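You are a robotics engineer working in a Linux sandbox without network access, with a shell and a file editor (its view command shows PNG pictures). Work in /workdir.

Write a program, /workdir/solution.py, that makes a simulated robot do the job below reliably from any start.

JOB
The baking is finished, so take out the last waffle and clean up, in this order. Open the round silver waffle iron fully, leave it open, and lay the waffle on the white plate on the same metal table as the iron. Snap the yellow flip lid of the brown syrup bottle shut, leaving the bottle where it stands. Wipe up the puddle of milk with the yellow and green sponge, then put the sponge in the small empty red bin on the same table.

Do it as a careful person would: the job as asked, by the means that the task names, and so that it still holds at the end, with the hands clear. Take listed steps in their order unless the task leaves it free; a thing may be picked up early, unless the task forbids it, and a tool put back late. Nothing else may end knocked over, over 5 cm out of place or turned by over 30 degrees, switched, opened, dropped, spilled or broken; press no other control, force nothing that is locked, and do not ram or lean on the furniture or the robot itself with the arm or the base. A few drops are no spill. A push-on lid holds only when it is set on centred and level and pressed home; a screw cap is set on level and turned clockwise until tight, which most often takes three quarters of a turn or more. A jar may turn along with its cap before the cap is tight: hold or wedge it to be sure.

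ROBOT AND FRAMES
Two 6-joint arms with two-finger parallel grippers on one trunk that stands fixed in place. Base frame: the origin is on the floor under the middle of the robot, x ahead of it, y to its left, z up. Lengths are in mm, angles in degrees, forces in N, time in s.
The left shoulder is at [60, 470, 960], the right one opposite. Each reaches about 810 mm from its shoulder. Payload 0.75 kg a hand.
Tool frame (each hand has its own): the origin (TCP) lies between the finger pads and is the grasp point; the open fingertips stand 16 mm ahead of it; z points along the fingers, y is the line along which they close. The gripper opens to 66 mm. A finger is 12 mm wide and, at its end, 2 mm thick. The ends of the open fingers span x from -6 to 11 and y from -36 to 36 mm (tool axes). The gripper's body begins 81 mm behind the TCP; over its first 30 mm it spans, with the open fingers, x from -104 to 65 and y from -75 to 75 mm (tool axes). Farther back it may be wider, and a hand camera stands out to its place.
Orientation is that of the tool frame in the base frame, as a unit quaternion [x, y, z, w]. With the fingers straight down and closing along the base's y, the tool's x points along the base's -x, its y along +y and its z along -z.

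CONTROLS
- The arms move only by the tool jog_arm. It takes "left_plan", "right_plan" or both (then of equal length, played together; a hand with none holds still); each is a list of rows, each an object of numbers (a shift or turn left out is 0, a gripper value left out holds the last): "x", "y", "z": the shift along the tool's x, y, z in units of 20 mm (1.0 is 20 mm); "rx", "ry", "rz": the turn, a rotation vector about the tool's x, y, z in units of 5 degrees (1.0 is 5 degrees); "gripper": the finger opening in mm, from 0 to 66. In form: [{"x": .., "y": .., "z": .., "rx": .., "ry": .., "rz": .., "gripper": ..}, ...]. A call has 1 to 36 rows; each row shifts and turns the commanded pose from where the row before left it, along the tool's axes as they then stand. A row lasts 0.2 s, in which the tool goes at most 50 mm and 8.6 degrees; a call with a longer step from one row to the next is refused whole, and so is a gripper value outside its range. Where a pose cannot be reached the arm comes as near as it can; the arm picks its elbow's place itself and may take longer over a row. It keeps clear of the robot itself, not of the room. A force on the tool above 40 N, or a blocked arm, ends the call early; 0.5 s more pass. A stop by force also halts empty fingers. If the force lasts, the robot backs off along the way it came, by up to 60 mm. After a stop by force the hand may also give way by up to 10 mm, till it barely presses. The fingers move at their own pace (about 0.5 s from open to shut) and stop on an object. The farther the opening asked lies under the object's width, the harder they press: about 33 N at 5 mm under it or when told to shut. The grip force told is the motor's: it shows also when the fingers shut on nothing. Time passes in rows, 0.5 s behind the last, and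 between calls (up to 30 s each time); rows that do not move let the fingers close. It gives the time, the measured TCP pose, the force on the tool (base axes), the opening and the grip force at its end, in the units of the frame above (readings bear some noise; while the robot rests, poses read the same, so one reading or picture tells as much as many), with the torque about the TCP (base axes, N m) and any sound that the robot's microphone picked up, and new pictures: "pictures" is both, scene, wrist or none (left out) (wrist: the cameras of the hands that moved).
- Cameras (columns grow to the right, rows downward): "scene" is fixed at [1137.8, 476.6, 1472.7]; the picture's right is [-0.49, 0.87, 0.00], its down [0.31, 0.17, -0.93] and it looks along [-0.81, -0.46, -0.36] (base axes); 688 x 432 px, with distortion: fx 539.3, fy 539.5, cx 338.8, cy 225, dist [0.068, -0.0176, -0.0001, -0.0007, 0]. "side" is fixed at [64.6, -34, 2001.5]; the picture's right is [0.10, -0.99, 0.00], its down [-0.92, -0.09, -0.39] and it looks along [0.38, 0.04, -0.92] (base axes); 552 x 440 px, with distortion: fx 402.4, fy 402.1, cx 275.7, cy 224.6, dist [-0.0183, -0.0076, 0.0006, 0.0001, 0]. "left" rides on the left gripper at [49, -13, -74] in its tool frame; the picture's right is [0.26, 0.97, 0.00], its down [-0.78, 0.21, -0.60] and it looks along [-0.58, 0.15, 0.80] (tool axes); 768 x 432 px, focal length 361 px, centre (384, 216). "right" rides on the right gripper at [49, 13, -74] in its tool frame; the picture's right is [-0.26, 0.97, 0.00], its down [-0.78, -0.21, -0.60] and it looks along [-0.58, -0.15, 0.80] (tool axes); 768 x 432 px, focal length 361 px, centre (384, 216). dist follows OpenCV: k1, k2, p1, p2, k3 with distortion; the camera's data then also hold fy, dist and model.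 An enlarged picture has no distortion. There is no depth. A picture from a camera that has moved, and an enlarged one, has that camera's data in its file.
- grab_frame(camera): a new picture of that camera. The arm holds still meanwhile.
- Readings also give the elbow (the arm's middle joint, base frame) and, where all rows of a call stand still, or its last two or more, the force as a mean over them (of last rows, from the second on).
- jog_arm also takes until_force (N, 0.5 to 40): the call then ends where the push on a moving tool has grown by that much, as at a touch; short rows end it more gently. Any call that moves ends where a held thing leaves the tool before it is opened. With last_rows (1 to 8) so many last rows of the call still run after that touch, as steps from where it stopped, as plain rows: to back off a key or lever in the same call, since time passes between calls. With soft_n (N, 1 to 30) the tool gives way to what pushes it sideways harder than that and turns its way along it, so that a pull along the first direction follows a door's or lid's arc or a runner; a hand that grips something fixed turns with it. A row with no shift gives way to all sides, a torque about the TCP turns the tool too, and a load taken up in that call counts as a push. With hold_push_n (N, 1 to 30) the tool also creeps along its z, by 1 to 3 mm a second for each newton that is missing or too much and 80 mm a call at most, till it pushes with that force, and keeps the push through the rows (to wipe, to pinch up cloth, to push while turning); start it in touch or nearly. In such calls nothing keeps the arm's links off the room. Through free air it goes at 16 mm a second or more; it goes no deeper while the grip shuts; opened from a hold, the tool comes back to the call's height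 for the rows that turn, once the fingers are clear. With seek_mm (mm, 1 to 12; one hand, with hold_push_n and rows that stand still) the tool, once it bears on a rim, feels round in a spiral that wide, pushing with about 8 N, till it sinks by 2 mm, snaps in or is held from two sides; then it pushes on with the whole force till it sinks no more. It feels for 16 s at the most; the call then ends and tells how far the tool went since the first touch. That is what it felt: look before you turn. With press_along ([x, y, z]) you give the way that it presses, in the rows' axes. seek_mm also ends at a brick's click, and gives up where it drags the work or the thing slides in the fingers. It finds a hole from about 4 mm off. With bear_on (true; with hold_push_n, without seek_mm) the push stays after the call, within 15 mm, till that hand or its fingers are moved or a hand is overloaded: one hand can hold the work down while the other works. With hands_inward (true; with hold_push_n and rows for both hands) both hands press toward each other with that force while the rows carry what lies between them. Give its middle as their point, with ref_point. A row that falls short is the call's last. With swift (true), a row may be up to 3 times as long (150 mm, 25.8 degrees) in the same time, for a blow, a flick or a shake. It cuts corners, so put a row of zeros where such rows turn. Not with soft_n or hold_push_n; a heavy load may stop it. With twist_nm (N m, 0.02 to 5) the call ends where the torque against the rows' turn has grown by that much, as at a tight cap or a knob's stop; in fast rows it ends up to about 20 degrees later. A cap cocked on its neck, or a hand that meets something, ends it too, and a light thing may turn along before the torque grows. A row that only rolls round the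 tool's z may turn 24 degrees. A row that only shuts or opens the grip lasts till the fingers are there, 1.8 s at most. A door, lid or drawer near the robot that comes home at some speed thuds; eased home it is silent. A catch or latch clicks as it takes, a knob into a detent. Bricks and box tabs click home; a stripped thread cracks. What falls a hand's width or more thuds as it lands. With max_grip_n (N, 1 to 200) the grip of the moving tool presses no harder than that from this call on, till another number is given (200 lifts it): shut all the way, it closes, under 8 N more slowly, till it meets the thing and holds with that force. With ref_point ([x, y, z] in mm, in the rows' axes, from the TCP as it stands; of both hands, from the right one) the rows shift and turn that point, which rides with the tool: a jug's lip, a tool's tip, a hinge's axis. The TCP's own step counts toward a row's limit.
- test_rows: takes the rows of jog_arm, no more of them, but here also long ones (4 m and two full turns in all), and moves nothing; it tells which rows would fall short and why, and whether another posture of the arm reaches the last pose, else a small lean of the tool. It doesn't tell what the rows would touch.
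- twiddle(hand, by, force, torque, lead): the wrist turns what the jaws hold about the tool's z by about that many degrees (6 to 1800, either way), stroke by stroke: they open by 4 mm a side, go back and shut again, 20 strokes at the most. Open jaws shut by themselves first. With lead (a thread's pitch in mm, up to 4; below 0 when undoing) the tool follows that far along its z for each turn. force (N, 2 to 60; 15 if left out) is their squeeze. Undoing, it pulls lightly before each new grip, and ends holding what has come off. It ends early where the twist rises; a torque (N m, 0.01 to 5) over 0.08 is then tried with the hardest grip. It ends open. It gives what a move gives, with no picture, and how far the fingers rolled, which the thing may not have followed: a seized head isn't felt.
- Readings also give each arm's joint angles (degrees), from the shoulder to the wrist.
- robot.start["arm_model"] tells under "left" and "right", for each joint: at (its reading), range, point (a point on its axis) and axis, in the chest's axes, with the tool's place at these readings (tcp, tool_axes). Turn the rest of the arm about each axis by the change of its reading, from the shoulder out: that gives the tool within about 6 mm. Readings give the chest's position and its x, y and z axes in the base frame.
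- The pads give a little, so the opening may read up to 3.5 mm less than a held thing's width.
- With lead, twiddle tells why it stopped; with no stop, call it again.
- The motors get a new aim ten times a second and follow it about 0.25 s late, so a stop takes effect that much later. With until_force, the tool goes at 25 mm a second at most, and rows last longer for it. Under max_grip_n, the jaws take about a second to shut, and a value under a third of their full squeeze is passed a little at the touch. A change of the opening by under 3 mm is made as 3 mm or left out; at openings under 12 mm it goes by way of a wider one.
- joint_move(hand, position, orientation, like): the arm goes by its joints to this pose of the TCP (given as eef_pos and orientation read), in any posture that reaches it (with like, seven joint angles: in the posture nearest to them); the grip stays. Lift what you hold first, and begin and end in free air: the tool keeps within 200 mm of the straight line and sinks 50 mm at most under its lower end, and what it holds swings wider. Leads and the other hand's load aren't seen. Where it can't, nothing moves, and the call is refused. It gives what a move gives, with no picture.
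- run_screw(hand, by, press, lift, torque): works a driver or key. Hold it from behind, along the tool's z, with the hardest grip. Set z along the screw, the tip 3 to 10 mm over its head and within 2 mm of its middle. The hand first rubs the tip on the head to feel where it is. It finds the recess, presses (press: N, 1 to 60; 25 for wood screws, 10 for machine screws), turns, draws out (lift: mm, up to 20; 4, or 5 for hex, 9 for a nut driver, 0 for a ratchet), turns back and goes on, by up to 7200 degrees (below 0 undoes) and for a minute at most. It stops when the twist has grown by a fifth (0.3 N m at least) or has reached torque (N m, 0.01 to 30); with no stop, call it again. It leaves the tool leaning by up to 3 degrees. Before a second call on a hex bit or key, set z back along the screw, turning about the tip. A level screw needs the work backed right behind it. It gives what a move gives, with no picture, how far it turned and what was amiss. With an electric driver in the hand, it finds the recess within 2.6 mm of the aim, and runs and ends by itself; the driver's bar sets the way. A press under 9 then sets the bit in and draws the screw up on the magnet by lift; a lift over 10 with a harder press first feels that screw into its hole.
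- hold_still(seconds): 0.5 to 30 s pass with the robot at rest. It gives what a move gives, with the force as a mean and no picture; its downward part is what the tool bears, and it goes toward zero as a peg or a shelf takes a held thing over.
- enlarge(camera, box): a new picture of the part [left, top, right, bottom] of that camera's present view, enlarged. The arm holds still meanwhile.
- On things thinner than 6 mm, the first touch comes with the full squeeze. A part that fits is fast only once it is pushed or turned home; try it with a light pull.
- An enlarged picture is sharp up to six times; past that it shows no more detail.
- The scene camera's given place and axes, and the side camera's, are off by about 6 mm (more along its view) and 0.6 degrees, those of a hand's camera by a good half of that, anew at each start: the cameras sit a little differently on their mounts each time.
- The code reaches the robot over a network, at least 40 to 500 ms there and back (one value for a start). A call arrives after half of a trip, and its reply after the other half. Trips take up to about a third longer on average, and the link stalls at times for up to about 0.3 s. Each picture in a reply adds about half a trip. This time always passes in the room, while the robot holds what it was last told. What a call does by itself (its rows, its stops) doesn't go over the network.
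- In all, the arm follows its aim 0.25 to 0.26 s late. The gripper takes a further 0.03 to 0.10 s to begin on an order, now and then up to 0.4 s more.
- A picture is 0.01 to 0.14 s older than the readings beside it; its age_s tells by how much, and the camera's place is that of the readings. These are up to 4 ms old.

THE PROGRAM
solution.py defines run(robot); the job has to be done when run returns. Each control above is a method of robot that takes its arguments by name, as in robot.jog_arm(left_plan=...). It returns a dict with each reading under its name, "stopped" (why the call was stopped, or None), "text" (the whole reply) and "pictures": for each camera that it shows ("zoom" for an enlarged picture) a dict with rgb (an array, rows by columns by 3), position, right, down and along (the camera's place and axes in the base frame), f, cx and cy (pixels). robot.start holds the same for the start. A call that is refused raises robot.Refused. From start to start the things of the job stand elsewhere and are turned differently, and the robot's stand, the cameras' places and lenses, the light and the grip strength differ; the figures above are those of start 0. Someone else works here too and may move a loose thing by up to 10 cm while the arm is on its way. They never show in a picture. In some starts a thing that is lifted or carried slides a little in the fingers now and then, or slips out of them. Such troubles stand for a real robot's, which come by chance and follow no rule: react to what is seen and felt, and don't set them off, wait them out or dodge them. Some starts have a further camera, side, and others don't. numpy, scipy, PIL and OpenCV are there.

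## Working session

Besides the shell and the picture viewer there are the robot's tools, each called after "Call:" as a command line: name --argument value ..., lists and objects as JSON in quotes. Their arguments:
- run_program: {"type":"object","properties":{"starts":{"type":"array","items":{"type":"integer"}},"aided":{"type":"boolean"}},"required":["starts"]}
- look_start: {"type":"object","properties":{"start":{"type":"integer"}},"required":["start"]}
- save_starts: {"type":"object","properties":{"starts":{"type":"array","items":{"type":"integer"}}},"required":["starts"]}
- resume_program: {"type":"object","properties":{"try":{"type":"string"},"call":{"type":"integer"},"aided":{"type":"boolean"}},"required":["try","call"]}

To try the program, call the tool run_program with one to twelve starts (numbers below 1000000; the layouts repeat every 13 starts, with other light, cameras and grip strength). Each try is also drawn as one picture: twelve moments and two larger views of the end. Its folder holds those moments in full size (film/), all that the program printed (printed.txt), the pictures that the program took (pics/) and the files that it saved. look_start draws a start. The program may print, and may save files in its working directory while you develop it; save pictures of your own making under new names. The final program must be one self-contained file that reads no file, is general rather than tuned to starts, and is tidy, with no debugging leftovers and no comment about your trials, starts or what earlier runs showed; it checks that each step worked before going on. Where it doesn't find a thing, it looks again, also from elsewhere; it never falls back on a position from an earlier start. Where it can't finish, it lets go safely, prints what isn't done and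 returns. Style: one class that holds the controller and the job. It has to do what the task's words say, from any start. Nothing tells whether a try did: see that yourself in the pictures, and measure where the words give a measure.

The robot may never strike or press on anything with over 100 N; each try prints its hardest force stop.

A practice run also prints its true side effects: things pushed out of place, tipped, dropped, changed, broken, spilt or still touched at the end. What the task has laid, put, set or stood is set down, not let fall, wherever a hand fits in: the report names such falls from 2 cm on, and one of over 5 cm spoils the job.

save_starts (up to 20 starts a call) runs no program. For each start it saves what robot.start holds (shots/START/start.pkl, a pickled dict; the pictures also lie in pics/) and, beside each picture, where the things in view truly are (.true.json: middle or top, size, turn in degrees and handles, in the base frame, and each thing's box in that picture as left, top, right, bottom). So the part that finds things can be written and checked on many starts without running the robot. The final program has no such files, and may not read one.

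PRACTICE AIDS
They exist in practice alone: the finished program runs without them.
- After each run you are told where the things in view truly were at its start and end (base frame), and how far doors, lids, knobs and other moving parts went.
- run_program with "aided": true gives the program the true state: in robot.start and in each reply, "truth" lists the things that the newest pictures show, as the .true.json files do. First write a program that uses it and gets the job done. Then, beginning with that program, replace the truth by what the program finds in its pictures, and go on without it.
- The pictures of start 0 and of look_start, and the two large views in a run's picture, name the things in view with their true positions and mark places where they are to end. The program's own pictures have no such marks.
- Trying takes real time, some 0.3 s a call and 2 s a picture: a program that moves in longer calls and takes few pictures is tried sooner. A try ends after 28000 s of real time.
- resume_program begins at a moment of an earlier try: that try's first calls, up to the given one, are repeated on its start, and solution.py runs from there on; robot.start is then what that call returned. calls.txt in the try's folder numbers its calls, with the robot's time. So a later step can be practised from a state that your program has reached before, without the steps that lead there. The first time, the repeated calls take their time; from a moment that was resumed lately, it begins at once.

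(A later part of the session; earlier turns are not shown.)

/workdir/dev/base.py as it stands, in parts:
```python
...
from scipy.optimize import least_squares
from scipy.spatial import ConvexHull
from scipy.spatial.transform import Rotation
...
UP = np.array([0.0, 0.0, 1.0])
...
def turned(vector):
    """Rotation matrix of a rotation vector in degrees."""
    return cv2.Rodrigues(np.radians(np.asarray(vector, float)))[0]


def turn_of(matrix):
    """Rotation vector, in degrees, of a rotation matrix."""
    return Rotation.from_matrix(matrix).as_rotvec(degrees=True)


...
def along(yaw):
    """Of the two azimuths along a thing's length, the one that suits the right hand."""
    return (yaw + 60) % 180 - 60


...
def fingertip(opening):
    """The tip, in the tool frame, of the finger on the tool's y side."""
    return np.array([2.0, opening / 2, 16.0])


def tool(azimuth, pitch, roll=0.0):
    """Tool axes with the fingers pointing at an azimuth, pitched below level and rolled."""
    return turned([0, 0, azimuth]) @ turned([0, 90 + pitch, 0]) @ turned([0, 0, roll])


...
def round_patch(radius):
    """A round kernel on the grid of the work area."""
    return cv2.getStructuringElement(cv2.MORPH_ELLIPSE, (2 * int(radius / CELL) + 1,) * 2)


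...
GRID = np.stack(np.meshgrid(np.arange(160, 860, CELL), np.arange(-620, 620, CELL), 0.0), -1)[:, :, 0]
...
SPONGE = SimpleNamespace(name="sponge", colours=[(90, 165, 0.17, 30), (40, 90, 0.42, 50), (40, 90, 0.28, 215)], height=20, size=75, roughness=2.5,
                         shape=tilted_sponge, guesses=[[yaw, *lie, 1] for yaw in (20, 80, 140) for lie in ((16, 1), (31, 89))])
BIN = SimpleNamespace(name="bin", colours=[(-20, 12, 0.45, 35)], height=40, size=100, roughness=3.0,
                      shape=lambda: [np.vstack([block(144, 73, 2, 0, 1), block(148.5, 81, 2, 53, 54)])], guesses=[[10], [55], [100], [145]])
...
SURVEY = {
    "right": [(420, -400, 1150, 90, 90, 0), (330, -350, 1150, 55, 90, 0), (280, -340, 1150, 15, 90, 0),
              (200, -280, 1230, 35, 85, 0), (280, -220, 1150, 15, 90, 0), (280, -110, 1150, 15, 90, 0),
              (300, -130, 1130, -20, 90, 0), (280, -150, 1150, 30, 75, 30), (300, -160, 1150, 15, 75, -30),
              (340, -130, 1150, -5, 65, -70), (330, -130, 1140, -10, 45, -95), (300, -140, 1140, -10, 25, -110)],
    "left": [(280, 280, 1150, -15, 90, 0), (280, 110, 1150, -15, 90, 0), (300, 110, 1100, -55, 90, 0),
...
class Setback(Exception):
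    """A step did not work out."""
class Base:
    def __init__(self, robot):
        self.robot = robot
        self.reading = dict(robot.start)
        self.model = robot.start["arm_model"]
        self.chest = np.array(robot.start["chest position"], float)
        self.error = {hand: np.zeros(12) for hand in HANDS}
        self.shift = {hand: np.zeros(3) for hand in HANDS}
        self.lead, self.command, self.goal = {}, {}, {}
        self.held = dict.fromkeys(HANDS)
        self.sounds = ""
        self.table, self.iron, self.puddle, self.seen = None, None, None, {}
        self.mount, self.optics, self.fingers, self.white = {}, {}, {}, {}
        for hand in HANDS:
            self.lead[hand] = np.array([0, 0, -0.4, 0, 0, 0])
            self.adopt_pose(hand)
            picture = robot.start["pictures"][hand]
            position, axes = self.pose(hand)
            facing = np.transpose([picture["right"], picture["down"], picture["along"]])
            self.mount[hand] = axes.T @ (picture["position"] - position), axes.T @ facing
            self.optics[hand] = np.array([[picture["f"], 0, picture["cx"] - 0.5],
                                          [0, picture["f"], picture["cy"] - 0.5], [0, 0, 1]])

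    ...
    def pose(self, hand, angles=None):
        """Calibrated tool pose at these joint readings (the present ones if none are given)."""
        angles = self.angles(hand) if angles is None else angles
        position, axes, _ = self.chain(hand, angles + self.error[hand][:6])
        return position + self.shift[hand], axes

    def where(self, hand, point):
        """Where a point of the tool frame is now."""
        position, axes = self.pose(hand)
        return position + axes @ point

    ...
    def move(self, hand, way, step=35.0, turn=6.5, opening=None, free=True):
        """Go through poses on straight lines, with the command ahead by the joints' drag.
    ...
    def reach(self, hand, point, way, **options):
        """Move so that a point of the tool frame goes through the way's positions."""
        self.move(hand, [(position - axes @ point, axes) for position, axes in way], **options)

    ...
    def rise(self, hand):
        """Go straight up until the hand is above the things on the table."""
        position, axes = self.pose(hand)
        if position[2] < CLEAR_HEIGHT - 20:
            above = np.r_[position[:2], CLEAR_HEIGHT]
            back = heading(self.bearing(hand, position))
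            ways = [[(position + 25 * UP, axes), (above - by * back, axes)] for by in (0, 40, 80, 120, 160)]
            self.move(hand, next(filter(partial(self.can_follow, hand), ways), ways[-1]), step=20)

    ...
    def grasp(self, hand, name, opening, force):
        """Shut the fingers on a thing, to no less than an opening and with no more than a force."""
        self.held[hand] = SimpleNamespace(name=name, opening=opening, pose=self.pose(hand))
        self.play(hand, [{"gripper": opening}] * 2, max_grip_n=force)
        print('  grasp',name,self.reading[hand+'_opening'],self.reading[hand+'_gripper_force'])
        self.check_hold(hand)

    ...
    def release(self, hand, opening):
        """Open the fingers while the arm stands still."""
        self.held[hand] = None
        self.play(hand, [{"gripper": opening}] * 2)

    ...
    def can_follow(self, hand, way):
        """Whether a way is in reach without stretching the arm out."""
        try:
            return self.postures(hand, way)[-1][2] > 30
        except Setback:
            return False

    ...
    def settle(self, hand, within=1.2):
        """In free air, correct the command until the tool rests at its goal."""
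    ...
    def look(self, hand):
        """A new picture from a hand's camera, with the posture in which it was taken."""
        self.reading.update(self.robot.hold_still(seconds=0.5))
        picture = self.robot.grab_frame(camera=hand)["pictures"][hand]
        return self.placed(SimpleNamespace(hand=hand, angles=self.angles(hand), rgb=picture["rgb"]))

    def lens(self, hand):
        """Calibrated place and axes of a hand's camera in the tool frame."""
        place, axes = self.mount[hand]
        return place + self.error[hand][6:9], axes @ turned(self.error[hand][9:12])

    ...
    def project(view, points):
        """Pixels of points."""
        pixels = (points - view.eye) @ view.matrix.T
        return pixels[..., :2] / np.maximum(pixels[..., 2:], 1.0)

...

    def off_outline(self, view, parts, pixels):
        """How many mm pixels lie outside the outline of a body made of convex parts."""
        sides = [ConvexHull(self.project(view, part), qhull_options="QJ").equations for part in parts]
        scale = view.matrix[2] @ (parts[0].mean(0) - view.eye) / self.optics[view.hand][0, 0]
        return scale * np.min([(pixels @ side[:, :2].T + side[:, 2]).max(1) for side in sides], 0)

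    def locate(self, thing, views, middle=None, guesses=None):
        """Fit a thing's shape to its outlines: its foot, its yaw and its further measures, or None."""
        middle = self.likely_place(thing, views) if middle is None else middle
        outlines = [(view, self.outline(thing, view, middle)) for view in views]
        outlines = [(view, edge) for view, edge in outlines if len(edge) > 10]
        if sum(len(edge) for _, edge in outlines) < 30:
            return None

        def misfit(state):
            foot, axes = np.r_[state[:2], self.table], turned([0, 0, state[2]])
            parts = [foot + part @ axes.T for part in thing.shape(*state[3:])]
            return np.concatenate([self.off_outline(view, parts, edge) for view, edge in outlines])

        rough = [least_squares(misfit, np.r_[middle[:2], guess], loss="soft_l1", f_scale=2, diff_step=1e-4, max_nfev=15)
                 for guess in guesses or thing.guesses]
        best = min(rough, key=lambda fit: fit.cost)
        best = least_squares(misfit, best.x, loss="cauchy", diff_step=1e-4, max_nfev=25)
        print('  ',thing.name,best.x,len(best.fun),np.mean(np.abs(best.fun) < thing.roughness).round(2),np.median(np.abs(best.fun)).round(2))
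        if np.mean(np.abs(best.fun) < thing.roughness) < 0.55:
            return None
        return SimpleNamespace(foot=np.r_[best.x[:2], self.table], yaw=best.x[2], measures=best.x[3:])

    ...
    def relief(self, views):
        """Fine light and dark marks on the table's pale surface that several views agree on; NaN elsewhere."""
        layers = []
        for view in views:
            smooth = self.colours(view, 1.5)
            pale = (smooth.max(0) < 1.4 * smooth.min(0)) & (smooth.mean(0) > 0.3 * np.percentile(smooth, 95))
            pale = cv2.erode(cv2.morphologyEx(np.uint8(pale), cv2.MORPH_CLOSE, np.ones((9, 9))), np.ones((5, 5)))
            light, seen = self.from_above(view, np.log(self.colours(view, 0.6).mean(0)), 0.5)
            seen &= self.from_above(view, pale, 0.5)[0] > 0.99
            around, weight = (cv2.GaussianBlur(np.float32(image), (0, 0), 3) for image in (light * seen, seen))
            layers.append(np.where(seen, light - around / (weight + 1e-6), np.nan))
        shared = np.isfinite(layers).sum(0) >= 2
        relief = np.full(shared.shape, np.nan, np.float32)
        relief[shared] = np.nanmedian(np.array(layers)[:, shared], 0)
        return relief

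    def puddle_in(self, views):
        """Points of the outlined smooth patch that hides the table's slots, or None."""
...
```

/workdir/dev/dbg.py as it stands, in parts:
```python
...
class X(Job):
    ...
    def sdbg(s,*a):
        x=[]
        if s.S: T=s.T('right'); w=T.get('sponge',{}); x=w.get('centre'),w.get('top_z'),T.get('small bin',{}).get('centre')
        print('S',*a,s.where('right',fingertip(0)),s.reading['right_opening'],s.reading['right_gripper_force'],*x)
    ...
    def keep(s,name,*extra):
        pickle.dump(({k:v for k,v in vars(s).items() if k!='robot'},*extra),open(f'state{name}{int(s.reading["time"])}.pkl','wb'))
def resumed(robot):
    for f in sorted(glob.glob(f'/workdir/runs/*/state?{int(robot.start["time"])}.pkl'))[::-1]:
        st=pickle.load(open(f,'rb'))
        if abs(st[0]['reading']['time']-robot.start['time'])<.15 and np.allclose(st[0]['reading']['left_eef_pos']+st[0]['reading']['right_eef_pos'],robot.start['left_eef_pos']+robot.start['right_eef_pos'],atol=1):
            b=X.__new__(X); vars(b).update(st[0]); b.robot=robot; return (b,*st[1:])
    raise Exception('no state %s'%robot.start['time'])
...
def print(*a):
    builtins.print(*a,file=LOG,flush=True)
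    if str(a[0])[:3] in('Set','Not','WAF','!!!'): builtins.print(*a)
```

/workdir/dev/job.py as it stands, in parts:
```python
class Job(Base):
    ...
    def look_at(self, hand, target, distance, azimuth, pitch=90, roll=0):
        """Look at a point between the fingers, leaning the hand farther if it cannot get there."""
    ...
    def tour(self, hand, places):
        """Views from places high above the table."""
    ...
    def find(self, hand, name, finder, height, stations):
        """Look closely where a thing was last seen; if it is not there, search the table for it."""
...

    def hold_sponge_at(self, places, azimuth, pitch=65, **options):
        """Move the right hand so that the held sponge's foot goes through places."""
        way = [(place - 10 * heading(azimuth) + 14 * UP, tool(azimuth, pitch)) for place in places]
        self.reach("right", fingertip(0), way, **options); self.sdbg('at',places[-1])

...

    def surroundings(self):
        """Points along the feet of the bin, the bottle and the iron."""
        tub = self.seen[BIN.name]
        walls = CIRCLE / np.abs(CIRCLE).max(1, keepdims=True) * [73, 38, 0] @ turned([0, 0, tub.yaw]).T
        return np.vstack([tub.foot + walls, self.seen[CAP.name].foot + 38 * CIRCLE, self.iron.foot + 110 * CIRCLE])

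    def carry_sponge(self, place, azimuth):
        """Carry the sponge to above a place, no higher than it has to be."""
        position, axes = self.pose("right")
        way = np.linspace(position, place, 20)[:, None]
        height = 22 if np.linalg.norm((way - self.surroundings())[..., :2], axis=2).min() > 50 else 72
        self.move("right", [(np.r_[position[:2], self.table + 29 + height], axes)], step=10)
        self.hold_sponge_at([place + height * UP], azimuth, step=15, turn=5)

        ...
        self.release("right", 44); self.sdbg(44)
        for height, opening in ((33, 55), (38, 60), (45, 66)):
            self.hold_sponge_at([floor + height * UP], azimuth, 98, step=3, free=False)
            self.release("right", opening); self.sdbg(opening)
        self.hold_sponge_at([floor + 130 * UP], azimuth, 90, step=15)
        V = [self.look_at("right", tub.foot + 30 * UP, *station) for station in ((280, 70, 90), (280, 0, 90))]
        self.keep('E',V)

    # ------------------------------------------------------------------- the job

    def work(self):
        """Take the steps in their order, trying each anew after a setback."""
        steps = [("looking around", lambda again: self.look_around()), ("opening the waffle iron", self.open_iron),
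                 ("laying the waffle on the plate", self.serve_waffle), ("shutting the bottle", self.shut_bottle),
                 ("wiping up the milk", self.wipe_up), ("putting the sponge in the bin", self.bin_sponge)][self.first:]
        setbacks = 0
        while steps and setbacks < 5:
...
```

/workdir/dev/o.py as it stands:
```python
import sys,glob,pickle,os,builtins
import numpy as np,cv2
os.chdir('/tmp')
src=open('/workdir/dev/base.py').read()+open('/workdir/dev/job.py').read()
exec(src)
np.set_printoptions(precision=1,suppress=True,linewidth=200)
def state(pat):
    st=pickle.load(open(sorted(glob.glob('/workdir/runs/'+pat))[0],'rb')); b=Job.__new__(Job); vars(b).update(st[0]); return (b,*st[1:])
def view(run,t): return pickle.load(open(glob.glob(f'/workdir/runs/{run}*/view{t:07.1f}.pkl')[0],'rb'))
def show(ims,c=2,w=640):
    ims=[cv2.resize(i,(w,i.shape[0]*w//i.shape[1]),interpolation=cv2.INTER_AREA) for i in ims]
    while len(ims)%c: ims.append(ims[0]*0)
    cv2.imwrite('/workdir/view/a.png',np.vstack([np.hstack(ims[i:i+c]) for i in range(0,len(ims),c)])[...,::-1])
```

```bash
cd /workdir && python3 - <<'E'
s=open('dev/base.py').read()
a=s.index('    def off_outline('); b=s.index('    def locate(')
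s=s[:a]+'''    def off_outline(self, view, parts, pixels):
        """How far pixels lie outside the outline of a body made of convex parts, as a share of the depth."""
        sides = [ConvexHull(self.project(view, part), qhull_options="QJ").equations for part in parts]
        return np.min([(pixels @ side[:, :2].T + side[:, 2]).max(1) for side in sides], 0) / self.optics[view.hand][0, 0]

'''+s[b:]
s=s.replace('''            return np.concatenate([self.off_outline(view, parts, edge) for view, edge in outlines])''','''            return np.concatenate([self.off_outline(view, parts, edge) * (view.matrix[2] @ (middle - view.eye))
                                   for view, edge in outlines])''')
s=s.replace('''            ways = [[(position + 25 * UP, axes), (above - by * back, axes)] for by in (0, 40, 80, 120, 160)]
''','''            self.move(hand, [(position + 25 * UP, axes)], step=5, free=False)
            ways = [[(above - by * back, axes)] for by in (0, 40, 80, 120, 160)]
''')
open('dev/base.py','w').write(s)
s=open('dev/job.py').read()
a=s.index('    def hold_sponge_at('); b=s.index('    def surroundings(')
s=s[:a]+'''    def sponge_pose(self, fit, near):
        """A fitted sponge's middle, its axes (along, across and up; the first near an azimuth), width and height."""
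        height, roll, pitch = fit.measures
        quarters, halves = round(roll / 90), round((near - fit.yaw) / 180)
        axes = turned([0, 0, fit.yaw]) @ turned([0, pitch, 0]) @ turned([roll - 90 * quarters, 0, 0]) @ turned([0, 0, 180 * halves])
        across, up = (32.0, 62.5) if quarters % 2 else (62.5, 32.0)
        return SimpleNamespace(middle=fit.foot + height * UP, axes=axes, width=across, height=up)

    def sponge_near(self, middle, axes):
        """The sponge's pose, from a close look, if it is about where it should be."""
        yaw, pitch, roll = Rotation.from_matrix(axes).as_euler("ZYX", degrees=True)
        guess = [yaw, middle[2] - self.table, roll + (91 if self.sponge.width < self.sponge.height else 1), pitch + 1]
        fit = self.locate(SPONGE, [self.look("right")], middle, [guess])
        sponge = fit and self.sponge_pose(fit, yaw)
        if sponge: print('   off',(sponge.middle-middle)@axes,turn_of(axes.T @ sponge.axes))
        if not sponge or sponge.width != self.sponge.width or np.linalg.norm(sponge.middle - middle) > 18 \\
                or np.linalg.norm(turn_of(axes.T @ sponge.axes)) > 20:
            raise Setback("the sponge is not where it should be")
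        return sponge

    def held_sponge(self):
        """The pose of the sponge in the fingers."""
        axes = self.pose("right")[1] @ SPONGE_HOLD.T
        return self.sponge_near(self.where("right", fingertip(0)) + axes @ [10, 0, 18 - self.sponge.height / 2], axes)

    def lead_sponge(self, feet, axes, **options):
        """Move the right hand so that the foot of a sponge in its fingers goes through places."""
        way = [(foot + axes @ [-10, 0, self.sponge.height - 20], axes @ SPONGE_HOLD) for foot in feet]
        self.reach("right", fingertip(0), way, **options); self.sdbg('at',feet[-1])

    def take_sponge(self):
        """Centre the open fingers, which barely span the sponge, close above it by eye; then grasp and lift it."""
        fit = self.find("right", SPONGE.name, partial(self.locate, SPONGE), SPONGE.height, [(280, 0, 85), (280, 70, 85)])
        self.sponge = sponge = self.sponge_pose(fit, 30)
        self.lead_sponge([sponge.middle + 55 * sponge.axes[:, 2]], sponge.axes, opening=66, step=20)
        for _ in range(6):
            foot, up = sponge.middle - sponge.height / 2 * sponge.axes[:, 2], sponge.axes[:, 2]
            self.lead_sponge([foot + 25 * up], sponge.axes, step=8)
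            self.settle("right", 0.7)
            sponge = self.sponge_near(sponge.middle, sponge.axes)
            print('   aside',(self.where("right", fingertip(0)) - sponge.middle) @ sponge.axes)
            if abs((self.where("right", fingertip(0)) - sponge.middle) @ sponge.axes[:, 1]) < 0.7:
                break
        foot = sponge.middle - sponge.height / 2 * sponge.axes[:, 2]
        self.lead_sponge([foot], sponge.axes, step=4, free=False)
        self.sponge_near(sponge.middle, sponge.axes)
        self.grasp("right", "sponge", 0.76 * sponge.width, 12)
        self.lead_sponge([foot + 22 * UP], sponge.axes, step=6)
        self.held_sponge()

'''+s[b:]
a=s.index('    def carry_sponge('); b=s.index('    # ------------------------------------------------------------------- the job')
s=s[:a]+'''    def carry_sponge(self, place, axes):
        """Carry the sponge to above a place, no higher than it has to be."""
        position, facing = self.pose("right")
        way = np.linspace(position, place, 20)[:, None]
        height = 22 if np.linalg.norm((way - self.surroundings())[..., :2], axis=2).min() > 50 else 72
        level = max(position[2], self.table + self.sponge.height + height - 5)
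        self.move("right", [(np.r_[position[:2], level], facing)], step=10)
        self.lead_sponge([np.r_[place[:2], level + 5 - self.sponge.height], place + height * UP], axes, step=15, turn=5)

    def strokes(self, axes):
        """A loop of places for the sponge that covers the puddle and keeps off the things around it."""
        puddle, around, half = self.puddle @ axes, self.surroundings() @ axes, self.sponge.width / 2
        middle = (puddle.min(0) + puddle.max(0)) / 2
        swing = np.maximum(np.ptp(puddle, axis=0) / 2 - [20, half - 23, 0], [16, 16, 0])
        shares = np.array([[a, b, 0] for a in np.linspace(0, 1, 11) for b in np.linspace(0, 1, 21)])
        loop = []
        for corner in swing * [[-1, 0, 0], [-1, 1, 0], [1, 1, 0], [1, 0, 0], [1, -1, 0], [-1, -1, 0]]:
            clear = [spot for spot in middle + corner * shares if not np.all(np.abs(around - spot)[:, :2] < [46, half - 2], 1).any()]
            loop.append(axes @ min(clear or [middle], key=partial(apart, middle + corner)))
        return loop

    def wipe_up(self, again):
        if self.puddle is None:
            self.puddle = self.puddle_in(self.tour("right", SURVEY["right"][:7]))
        if self.puddle is None:
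            raise Setback("the puddle was not found")
        self.find("right", BIN.name, partial(self.locate, BIN), BIN.height, [(320, 10, 85)])
        self.keep('S')
        self.take_sponge()
        axes = turned([0, 0, self.iron.yaw + 90])
        loop = self.strokes(axes)
        start = (loop[0] + loop[1]) / 2
        self.carry_sponge(start, axes)
        places = [start] + loop[1:] + [loop[0], loop[3]] + loop[4:] + loop[::-1] + [start]
        self.lead_sponge(np.array(places) - 5 * UP, axes, step=7, free=False)

    def bin_sponge(self, again):
        if not self.held["right"]:
            self.find("right", BIN.name, partial(self.locate, BIN), BIN.height, [(300, 0, 88), (300, 60, 88)])
            self.take_sponge()
        tub = self.seen[BIN.name]
        axes, floor = turned([0, 0, along(tub.yaw)]), tub.foot + 4 * UP
        self.carry_sponge(tub.foot, axes)
        self.lead_sponge([floor + 64 * UP], axes, step=6)
        self.settle("right"); self.held_sponge(); self.keep('H')
        for height, tilt in ((50, 19), (34, 33)):
            self.lead_sponge([floor + height * UP], axes @ turned([0, tilt, 0]), step=5, turn=3, free=False)
        axes = axes @ turned([0, tilt, 0])
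        for height, opening in ((30, 55), (34, 60), (40, 66)):
            self.lead_sponge([floor + height * UP], axes, step=3, free=False)
            self.release("right", opening); self.sdbg(opening)
        self.lead_sponge([floor + 130 * UP], axes, step=15)
        V = [self.look_at("right", tub.foot + 30 * UP, *station) for station in ((280, 70, 90), (280, 0, 90))]
        self.keep('E',V)
        self.locate(SPONGE,V); self.locate(BIN,V)

'''+s[b:]
open('dev/job.py','w').write(s)
s=open('dev/base.py').read()
s=s.replace('BIN = SimpleNamespace','SPONGE_HOLD = tool(0, 65)\nBIN = SimpleNamespace')
s=s.replace('self.table, self.iron, self.puddle, self.seen = None, None, None, {}','self.table, self.iron, self.puddle, self.sponge, self.seen = None, None, None, None, {}')
open('dev/base.py','w').write(s)
E
cat > /tmp/t.py <<'E'
exec(open('/workdir/dev/o.py').read())
for f in sorted(glob.glob('/workdir/runs/034*/state[ADE]*')):
    s,V,*_=state(f[14:]); print(f[14:])
    s.locate(SPONGE,V[:9]); s.locate(SPONGE,V[:5]); s.locate(BIN,V[:9])
E
python3 /tmp/t.py
cat > dev/e12.py <<'E'
def past(s,tag):
    V=[]
    place, facing = s.lens('right'); target=s.puddle.mean(0)
    s.rise('right')
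    for d,az,pitch,px in ((300,30,88,(100,100)),(300,80,88,(100,100)),(300,-10,88,(100,100)),(330,60,88,(620,50))):
        ray=np.linalg.inv(s.optics['right'])@[*px,1]; sight=place+d*facing@ray/np.linalg.norm(ray)
        ax=tool(az,pitch); way=[(target-ax@sight,ax)]
        print('past',way[0][0],s.can_follow('right',way))
        if s.can_follow('right',way) and way[0][0][2]>1040: s.move('right',way); V.append(s.look('right'))
    s.keep('D',V,s.puddle,tag)
def run(robot):
    s,=resumed(robot); s.S=1
    s.take_sponge(); past(s,'full')
    axes=turned([0,0,90]); loop=s.strokes(axes); start=(loop[0]+loop[1])/2
    s.carry_sponge(start,axes)
    s.lead_sponge(np.array([start,loop[1],loop[0],loop[5]])-5*UP,axes,step=7,free=False); past(s,'half')
    s.carry_sponge(start,axes)
    s.lead_sponge(np.array([start,loop[1],loop[2]-[10,0,0]])-5*UP,axes,step=7,free=False); past(s,'most')
    s.carry_sponge(start,axes)
    places = [start] + loop[1:] + [loop[0], loop[3]] + loop[4:] + loop[::-1] + [start]
    s.lead_sponge(np.array(places)-5*UP,axes,step=7,free=False); past(s,'all')
    s.bin_sponge(False)
E
dev/mk e12
```

```text
034_start100/stateA100.pkl
   sponge [ 362.2 -364.1   -1.2   16.6   -2.9    0.5] 740 0.99 0.69
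   sponge [ 362.4 -364.2   -1.1   17.4   -1.3    1.5] 483 1.0 0.57
   bin [ 492.9 -322.8   92. ] 930 0.97 0.75
034_start100/stateD339.pkl
   sponge [ 363.4 -330.1    2.3   15.8    0.8   -0.6] 351 1.0 0.49
   sponge [ 363.4 -330.1    2.3   15.8    0.8   -0.6] 351 1.0 0.49
   bin [ 491.5 -322.4   92.2] 425 0.85 0.72
034_start100/stateE402.pkl
   sponge [ 484.  -327.8   94.1   31.1   88.4    1.3] 225 0.84 0.37
   sponge [ 484.  -327.8   94.1   31.1   88.4    1.3] 225 0.84 0.37
   bin [ 545.7 -310.3   90.2] 324 0.71 0.75
034_start101/stateA101.pkl
   sponge [ 358.5 -394.9   76.9   17.1    0.1    1.4] 672 0.99 0.55
   sponge [ 358.5 -395.    76.9   17.9    1.5    0.5] 415 0.98 0.5
   bin [ 502.9 -357.8    0.1] 799 0.94 0.53
034_start102/stateA95.pkl
   sponge [ 356.5 -367.1   17.1   16.3   -2.6   -0. ] 689 0.96 0.71
   sponge [ 356.8 -367.2   17.2   17.3   -1.     1.3] 442 0.97 0.69
   bin [ 509.2 -311.8    0.3] 869 0.96 0.52
034_start102/stateD336.pkl
   sponge [ 358.8 -356.8   15.7   16.6   -2.7   -0.3] 334 1.0 0.66
   sponge [ 358.8 -356.8   15.7   16.6   -2.7   -0.3] 334 1.0 0.66
   bin [ 521.4 -310.3    0.1] 393 0.88 0.64
```

Call:
resume_program --try "034_start100" --call 169 --aided true

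```text
start 100: the program ran to its end; ended at 419 s after 97 calls; force stops 0; side effects: none; picture: runs/038_start100/film.png
truly, at the start (base frame, mm): waffle iron lid middle [480.0, -100.0, 925.0], turned to -0.0 degrees (shut 0.0, open 100.0); side plate middle [423.0, 150.0, 860.0], turned 163.0 degrees; maple flavour bottle flip lid middle [340.0, -164.0, 1037.0], turned to 70.0 degrees (shut 0.0, open 150.0); sponge middle [370.0, -360.0, 866.0]; red bin top [502.0, -316.0, 854.0], turned -177.0 degrees; maple flavour bottle middle [340.0, -180.0, 933.0], turned 0.0 degrees; small bin middle [502.0, -316.0, 878.0], turned -177.0 degrees
truly, at the end (base frame, mm): waffle iron lid middle [647.0, -100.0, 1028.0], turned to 100.0 degrees (shut 0.0, open 100.0); waffle middle [420.0, 146.0, 866.0]; side plate middle [424.0, 148.0, 860.0], turned 164.0 degrees; maple flavour bottle flip lid middle [340.0, -180.0, 1021.0], turned to -0.0 degrees (shut 0.0, open 150.0); sponge middle [498.0, -323.0, 870.0]; red bin top [499.0, -316.0, 854.0], turned -176.0 degrees; maple flavour bottle middle [340.0, -180.0, 933.0], turned 0.0 degrees; small bin middle [499.0, -316.0, 878.0], turned -176.0 degrees; waffle iron middle [485.0, -100.0, 876.0], turned -90.0 degrees; front pull cord middle [611.0, -32.0, 956.0]; rear pull cord middle [615.0, -11.0, 958.0]; paper towel middle [728.0, -290.0, 850.0], its own corners [[558.0, -180.0, 850.0], [558.0, -400.0, 850.0], [898.0, -400.0, 850.0], [898.0, -180.0, 850.0]], 100% lying open; lid pull block middle [630.0, 40.0, 868.0], turned -90.0 degrees; waffle iron cord middle [756.0, -74.0, 862.0]; paper towel middle [755.0, -69.0, 851.0], its own corners [[560.0, 66.0, 851.0], [561.0, -204.0, 851.0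], [948.0, -203.0, 850.0], [947.0, 66.0, 854.0]], 100% lying open
truly, parts that move: waffle iron lid turns from 0 (shut) to 100 (open) degrees: -0 at the start, -0 to 100 on the way, 100 at the end; maple flavour bottle flip lid turns from 0 (shut) to 150 (open) degrees: 70 at the start, -0 to 70 on the way, -0 at the end
```

```bash
cd /workdir && cat runs/038*/log.txt | cut -c1-170
```

```text
   sponge [ 361.4 -363.7   -1.3   16.4   -0.7   -0.4] 249 1.0 0.37
S at [ 361.  -363.1  922.6] [ 348.9 -363.3  933.4] 66.0 0.1 [370.0, -360.0, 866.0] 882.0 [502.0, -316.0, 878.0]
S at [ 361.3 -363.6  876.6] [ 348.8 -363.7  887.2] 66.0 0.0 [370.0, -360.0, 866.0] 882.0 [502.0, -316.0, 878.0]
   sponge [ 360.8 -363.3   -1.1   16.6    0.1    1.6] 195 0.99 0.12
   off [-0.5  0.4  0.1] [0.7 2.1 0.2]
   aside [-10.9  -0.5  20. ]
S at [ 360.4 -363.3  851.7] [ 348.  -362.9  863.2] 66.0 0.0 [370.0, -360.0, 866.0] 882.0 [502.0, -316.0, 878.0]
   sponge [ 360.4 -363.5   -1.1   15.4    0.     1.9] 254 1.0 0.18
   off [-0.4 -0.2 -1.2] [-0.   0.3  0. ]
  grasp sponge 48.5 5.5
S at [ 360.4 -363.3  873.7] [ 348.6 -364.   884.9] 48.3 4.2 [372.0, -361.0, 888.0] 905.0 [502.0, -316.0, 878.0]
   sponge [ 365.9 -365.1   -1.2   32.8    2.7   -1.7] 279 0.92 0.83
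   off [ 7.4 -0.5 -2.3] [ 2.6 -3.9  0.9]
past [ 296.5 -124.1 1005. ] True
past [ 201.3 -241.3 1005. ] True
past [ 418.  -111.4 1005. ] True
past [ 486.1 -419.1 1050.4] True
S at [ 360.1 -302.   923.1] [ 358.8 -310.7  933.9] 48.3 4.9 [364.0, -292.0, 937.0] 953.0 [502.0, -316.0, 878.0]
S at [ 401.8 -302.   846.1] [ 399.2 -312.3  857.5] 48.5 5.0 [404.0, -293.0, 866.0] 883.0 [502.0, -316.0, 878.0]
past [ 296.5 -124.1 1005. ] True
past [ 201.3 -241.3 1005. ] True
past [ 418.  -111.4 1005. ] True
past [ 486.1 -419.1 1050.4] True
S at [ 360.1 -302.   923.1] [ 358.7 -310.5  933.7] 48.3 4.5 [364.0, -291.0, 936.0] 953.0 [502.0, -316.0, 878.0]
S at [ 336.2 -270.   846.1] [ 336.  -280.8  858.3] 48.5 4.8 [342.0, -262.0, 866.0] 882.0 [502.0, -316.0, 878.0]
past [ 296.5 -124.1 1005. ] True
past [ 201.3 -241.3 1005. ] True
past [ 418.  -111.4 1005. ] True
past [ 486.1 -419.1 1050.4] True
S at [ 360.1 -302.   923.1] [ 359.2 -310.7  933.2] 48.3 4.9 [365.0, -291.0, 936.0] 952.0 [502.0, -316.0, 878.0]
S at [ 360.1 -302.   846.1] [ 361.2 -313.   857.8] 48.5 4.8 [368.0, -294.0, 866.0] 883.0 [502.0, -316.0, 878.0]
past [ 296.5 -124.1 1005. ] True
past [ 201.3 -241.3 1005. ] True
past [ 418.  -111.4 1005. ] True
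past [ 486.1 -419.1 1050.4] True
S at [ 492.7 -322.9  923.1] [ 491.7 -331.8  930.1] 48.3 4.6 [496.0, -310.0, 934.0] 951.0 [502.0, -316.0, 878.0]
S at [ 492.7 -322.9  919.1] [ 490.9 -332.   925.4] 48.3 4.2 [496.0, -310.0, 929.0] 946.0 [502.0, -316.0, 878.0]
   sponge [ 492.1 -314.9   95.    75.5    0.8    4.3] 329 0.77 1.1
   off [ 8.1  0.6 -6.7] [0.7 4.5 3.2]
S at [ 492.7 -322.9  905.1] [ 491.3 -330.2  914.6] 48.3 4.9 [497.0, -309.0, 913.0] 943.0 [502.0, -316.0, 878.0]
S at [ 492.7 -322.9  889.1] [ 491.1 -326.2  899.6] 48.3 4.5 [497.0, -305.0, 895.0] 933.0 [502.0, -316.0, 878.0]
S at [ 492.7 -322.9  885.1] [ 493.1 -325.6  895.4] 48.3 4.8 [498.0, -305.0, 891.0] 928.0 [502.0, -316.0, 878.0]
S 55 [ 492.1 -326.1  893.6] 54.1 3.7 [497.0, -305.0, 890.0] 928.0 [502.0, -316.0, 878.0]
S at [ 492.7 -322.9  889.1] [ 490.  -326.5  895.8] 54.1 3.7 [496.0, -305.0, 892.0] 930.0 [501.0, -316.0, 878.0]
S 60 [ 490.6 -325.7  896.5] 60.0 1.6 [496.0, -304.0, 893.0] 932.0 [499.0, -316.0, 878.0]
S at [ 492.7 -322.9  895.1] [ 490.7 -325.5  900.6] 60.0 1.9 [496.0, -304.0, 896.0] 936.0 [499.0, -316.0, 878.0]
S 66 [ 491.3 -325.4  902.7] 66.0 0.0 [498.0, -323.0, 870.0] 886.0 [499.0, -316.0, 878.0]
S at [ 492.7 -322.9  985.1] [ 491.6 -324.1  994.2] 66.0 0.0 [498.0, -323.0, 870.0] 886.0 [499.0, -316.0, 878.0]
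   sponge [ 492.1 -328.5   94.7   34.4   40.    -0.6] 228 0.86 0.65
   bin [ 490.5 -322.1   92.7] 371 1.0 0.42
```

```bash
cd /workdir && cat > /tmp/t.py <<'E'
exec(open('/workdir/dev/o.py').read())
ims=[]
for f in sorted(glob.glob('/workdir/runs/038*/stateD*')):
    s,V,P,tag=state(f[14:]); ims.append(V[0].rgb)
show(ims)
E
python3 /tmp/t.py
```

```text
(no output)
```

View /workdir/view/a.png

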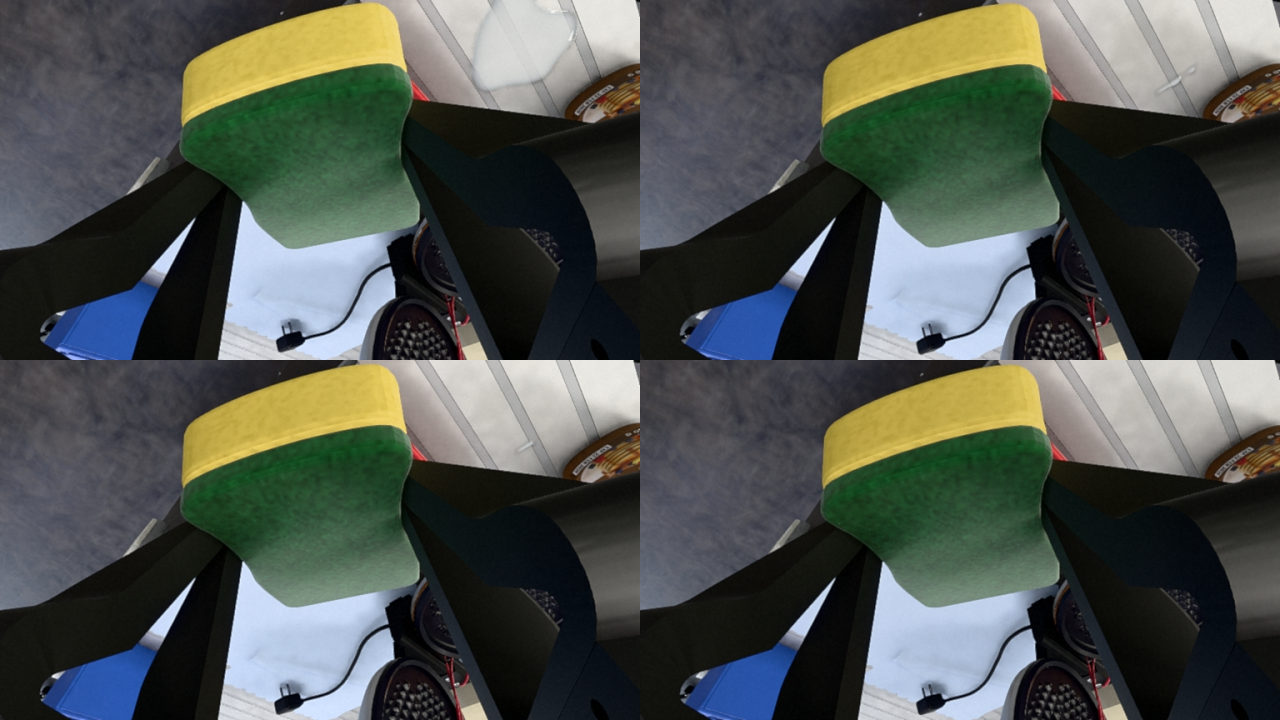

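```bash
cd /workdir && cat > /tmp/t.py <<'E'
exec(open('/workdir/dev/o.py').read())
ims=[];ims2=[]
for f in sorted(glob.glob('/workdir/runs/038*/stateD*'))+sorted(glob.glob('/workdir/runs/034*/stateD*')):
    s,V,P,tag=state(f[14:])
    r=s.relief(V*2 if len(V)==1 else V)
    ok=cv2.erode(np.uint8(np.isfinite(r)),round_patch(6))>0
    d,a=np.gradient(np.nan_to_num(r)); g=(a+1j*d)*ok
    near=np.linalg.norm((GRID-P.mean(0))[...,:2],axis=2)<62
    u=np.sqrt((g[near]**2).sum()); u/=abs(u)
    c=np.abs((g/u).imag)
    print(f[14:],tag,np.angle(u,deg=1).round(1),ok[near].mean().round(2),[(c[near]>t).sum() for t in (.008,.012,.016,.025)])
    i,j=np.argwhere(near).mean(0).astype(int); sl=np.s_[i-40:i+40,j-40:j+40]
    ims.append(np.uint8(np.clip(128+np.nan_to_num(r,nan=-1)[sl]*800,0,255))[...,None].repeat(3,2)); ims2.append(np.uint8(np.clip((c*near)[sl]*10000,0,255))[...,None].repeat(3,2))
show(ims+ims2,len(ims),200)
E
python3 /tmp/t.py
```

```text
038_start100/stateD308.pkl full -0.1 0.62 [np.int64(537), np.int64(387), np.int64(295), np.int64(185)]
038_start100/stateD328.pkl half -0.4 0.61 [np.int64(382), np.int64(192), np.int64(118), np.int64(71)]
038_start100/stateD347.pkl most -0.7 0.62 [np.int64(310), np.int64(120), np.int64(65), np.int64(31)]
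038_start100/stateD379.pkl all -0.1 0.62 [np.int64(309), np.int64(102), np.int64(43), np.int64(11)]
034_start100/stateD339.pkl None -1.7 0.51 [np.int64(365), np.int64(185), np.int64(99), np.int64(25)]
034_start102/stateD336.pkl None -1.0 0.78 [np.int64(527), np.int64(323), np.int64(220), np.int64(103)]
```

View /workdir/view/a.png

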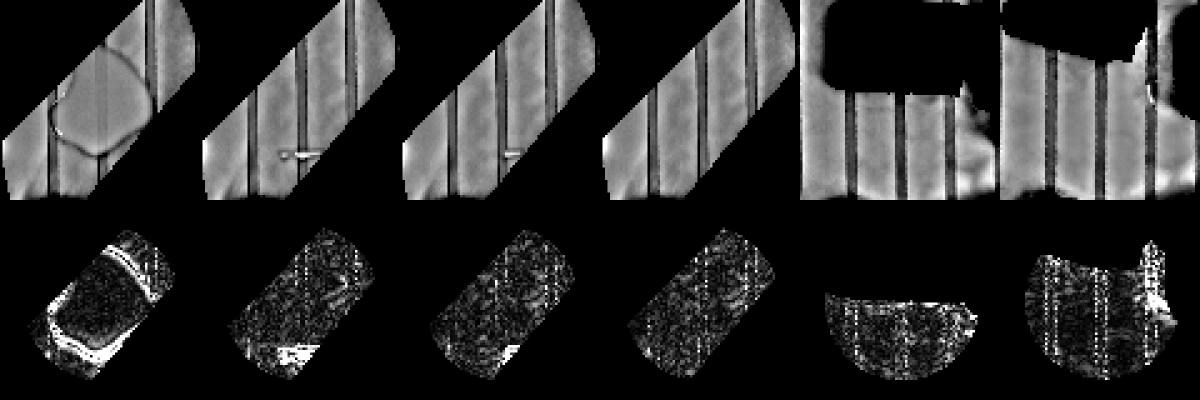

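```bash
cd /workdir && python3 - <<'E'
s=open('dev/base.py').read()
s=s.replace("shared = np.isfinite(layers).sum(0) >= 2","shared = np.isfinite(layers).sum(0) >= min(2, len(views))")
s=s.replace("marks on the table's pale surface that several views agree on","marks on the table's pale surface that the views agree on")
s+='''
    def milk_left_in(self, view):
        """Points, where the puddle was, of edges that run across the table's slots."""
        relief = self.relief([view])
        down, across = np.gradient(cv2.GaussianBlur(np.nan_to_num(relief), (0, 0), 1))
        near = KDTree(self.puddle[:, :2]).query(GRID[..., :2], distance_upper_bound=11)[0] < 11
        near &= cv2.erode(np.uint8(np.isfinite(relief)), round_patch(8)) > 0
        slopes = (across + 1j * down)[near]
        crosswise = np.abs((slopes * np.exp(-0.5j * np.angle(np.sum(slopes ** 2)))).imag)
        print('   milk',near.sum(),[int((crosswise>t).sum()) for t in (.006,.008,.01,.013,.016)])
        return GRID[near][crosswise > 0.011] + self.table * UP
'''
s=s.replace("import ConvexHull","import ConvexHull, KDTree")
open('dev/base.py','w').write(s)
E
cat > /tmp/t.py <<'E'
exec(open('/workdir/dev/o.py').read())
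for f in sorted(glob.glob('/workdir/runs/038*/stateD*'))+sorted(glob.glob('/workdir/runs/034*/stateD*')):
    s,V,P,tag=state(f[14:]); print(tag)
    for v in V: s.milk_left_in(v)
for f in sorted(glob.glob('/workdir/runs/034*/stateA*')):
    s,V=state(f[14:]); print('full')
    for v in V[:5]: s.milk_left_in(v)
E
python3 /tmp/t.py
```

```text
full
   milk 1303 [361, 287, 234, 153, 107]
half
   milk 1300 [138, 85, 54, 31, 26]
most
   milk 1303 [126, 52, 21, 10, 6]
all
   milk 1303 [96, 29, 12, 0, 0]
None
   milk 580 [69, 29, 12, 1, 0]
   milk 832 [284, 193, 144, 74, 45]
   milk 885 [64, 22, 10, 2, 0]
None
   milk 1272 [247, 147, 97, 53, 36]
   milk 1404 [366, 255, 201, 152, 114]
   milk 1413 [240, 157, 102, 79, 58]
full
   milk 1118 [326, 278, 228, 159, 107]
   milk 1500 [478, 399, 328, 253, 187]
   milk 1472 [569, 457, 363, 254, 189]
   milk 1574 [720, 562, 453, 337, 262]
   milk 1551 [509, 408, 324, 242, 163]
full
   milk 1043 [369, 309, 271, 213, 163]
   milk 1122 [413, 359, 311, 244, 187]
   milk 1173 [493, 403, 352, 263, 190]
   milk 1185 [484, 415, 359, 293, 219]
   milk 1180 [385, 314, 252, 173, 105]
full
   milk 1325 [474, 388, 317, 252, 202]
   milk 1421 [506, 427, 348, 276, 211]
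   milk 1428 [585, 468, 389, 305, 241]
   milk 1402 [661, 512, 404, 313, 251]
   milk 1470 [536, 423, 344, 259, 198]
```

```bash
cd /workdir && python3 - <<'E'
s=open('dev/base.py').read()
s=s[:s.index('    def milk_left_in(')]+'''    def milk_left_in(self, views):
        """Points, where the puddle was, at which two views show an edge that runs across the table's slots."""
        near = KDTree(self.puddle[:, :2]).query(GRID[..., :2], distance_upper_bound=11)[0] < 11
        edges = []
        for view in views:
            relief = self.relief([view])
            down, across = np.gradient(cv2.GaussianBlur(np.nan_to_num(relief), (0, 0), 1))
            slopes = ((across + 1j * down) * cv2.erode(np.uint8(np.isfinite(relief)), round_patch(8)))[near]
            edges.append((slopes * np.exp(-0.5j * np.angle(np.sum(slopes ** 2)))).imag)
        ranked = np.sort(edges, 0)
        print('   milk',near.sum(),((ranked!=0).sum(0)>1).mean().round(2),[int((np.maximum(ranked[-2], -ranked[1])>t).sum()) for t in (.006,.008,.01,.013,.016)])
        return GRID[near][np.maximum(ranked[-2], -ranked[1]) > 0.013] + self.table * UP
'''
open('dev/base.py','w').write(s)
E
cat > /tmp/t.py <<'E'
exec(open('/workdir/dev/o.py').read())
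for f in sorted(glob.glob('/workdir/runs/034*/stateD*')):
    s,V,P,tag=state(f[14:]); print(tag); m=s.milk_left_in(V); print(m[:,:2].T, P.mean(0))
for f in sorted(glob.glob('/workdir/runs/034*/stateA*')):
    s,V=state(f[14:]); print('full'); s.milk_left_in(V[:3]); s.milk_left_in(V[2:5])
s,*_=state('038*/stateD*'); place,facing=s.lens('right'); target=s.puddle.mean(0)
for d in (340,400):
  for az in (-30,0,30,60,90,120):
    for pitch in (90,75):
        ray=np.linalg.inv(s.optics['right'])@[630,62,1]; sight=place+d*facing@ray/np.linalg.norm(ray); ax=tool(az,pitch); p=target-ax@sight
        print(d,az,pitch,p,'eye',p+ax@place-target,s.can_follow('right',[(p,ax)]))
print(ray/np.linalg.norm(ray)*100)
E
python3 /tmp/t.py
```

```text
None
   milk 1669 0.5 [28, 6, 4, 1, 0]
[[ 420.]
 [-274.]] [ 374.6 -284.7  851.1]
None
   milk 1603 0.86 [171, 112, 80, 55, 39]
[[ 418.  420.  422.  424.  426.  422.  424.  420.  422.  424.  426.  428.  420.  422.  424.  430.  422.  424.  424.  424.  426.  428.  430.  424.  426.  428.  430.  424.  426.  428.  430.  432.
   422.  426.  428.  430.  432.  422.  424.  426.  428.  430.  432.  420.  422.  424.  426.  430.  432.  420.  422.  424.  428.  430.  432.]
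 [-302. -302. -302. -302. -302. -296. -296. -294. -294. -294. -294. -294. -292. -292. -292. -292. -290. -290. -288. -286. -286. -286. -286. -284. -284. -284. -284. -282. -282. -282. -282. -282.
  -280. -280. -280. -280. -280. -278. -278. -278. -278. -278. -278. -276. -276. -276. -276. -276. -276. -274. -274. -274. -274. -274. -274.]] [ 385.2 -279.8  850.6]
full
   milk 1669 0.9 [374, 301, 238, 162, 102]
   milk 1669 0.94 [467, 365, 271, 178, 121]
full
   milk 1633 0.69 [385, 325, 293, 230, 168]
   milk 1633 0.72 [411, 332, 284, 203, 137]
full
   milk 1603 0.89 [465, 375, 299, 230, 171]
   milk 1603 0.89 [492, 373, 295, 229, 184]
340 -30 90 [ 231.6 -402.1 1054.8] eye [-177.2  -81.2  278.6] True
340 -30 75 [ 187.8 -376.8 1031. ] eye [-236.3  -47.1  239.9] True
340 0 90 [ 309.4 -457.9 1054.8] eye [-112.8 -158.9  278.6] True
340 0 75 [ 258.9 -457.9 1031. ] eye [-181.1 -158.9  239.9] True
340 30 90 [ 404.8 -467.2 1054.8] eye [ -18.2 -194.   278.6] True
340 30 75 [ 361.  -492.5 1031. ] eye [ -77.3 -228.2  239.9] True
340 60 90 [ 492.  -427.7 1054.8] eye [  81.2 -177.2  278.6] True
340 60 75 [ 466.7 -471.4 1031. ] eye [  47.1 -236.3  239.9] True
340 90 90 [ 547.8 -349.9 1054.8] eye [ 158.9 -112.8  278.6] True
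340 90 75 [ 547.8 -400.3 1031. ] eye [ 158.9 -181.1  239.9] True
340 120 90 [ 557.1 -254.5 1054.8] eye [194.  -18.2 278.6] False
340 120 75 [ 582.4 -298.3 1031. ] eye [228.2 -77.3 239.9] False
400 -30 90 [ 200.3 -416.4 1104. ] eye [-208.4  -95.6  327.8] True
400 -30 75 [ 146.2 -385.2 1073.4] eye [-278.   -55.4  282.3] True
400 0 90 [ 289.5 -485.9 1104. ] eye [-132.7 -187.   327.8] True
400 0 75 [ 227.  -485.9 1073.4] eye [-213.  -187.   282.3] True
400 30 90 [ 401.5 -501.5 1104. ] eye [ -21.4 -228.3  327.8] True
400 30 75 [ 347.4 -532.8 1073.4] eye [ -91.  -268.4  282.3] True
400 60 90 [ 506.3 -459.  1104. ] eye [  95.6 -208.4  327.8] True
400 60 75 [ 475.  -513.1 1073.4] eye [  55.4 -278.   282.3] True
400 90 90 [ 575.8 -369.8 1104. ] eye [ 187.  -132.7  327.8] False
400 90 75 [ 575.8 -432.3 1073.4] eye [ 187.  -213.   282.3] False
400 120 90 [ 591.4 -257.8 1104. ] eye [228.3 -21.4 327.8] False
400 120 75 [ 622.6 -311.9 1073.4] eye [268.4 -91.  282.3] False
[ 53.2 -33.1  77.9]
```

```bash
cd /workdir && cat > /tmp/t.py <<'E'
exec(open('/workdir/dev/o.py').read())
s,V,P,tag=state('034_start102/stateD*'); ims=[]
for v in V:
    x,y=s.project(v,np.array([420,-285,851.])).astype(int); im=cv2.copyMakeBorder(v.rgb,80,80,80,80,0)
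    ims.append(cv2.resize(im[y:y+160,x:x+160],(400,400),interpolation=cv2.INTER_CUBIC))
show(ims,3,400)
E
python3 /tmp/t.py
```

```text
(no output)
```

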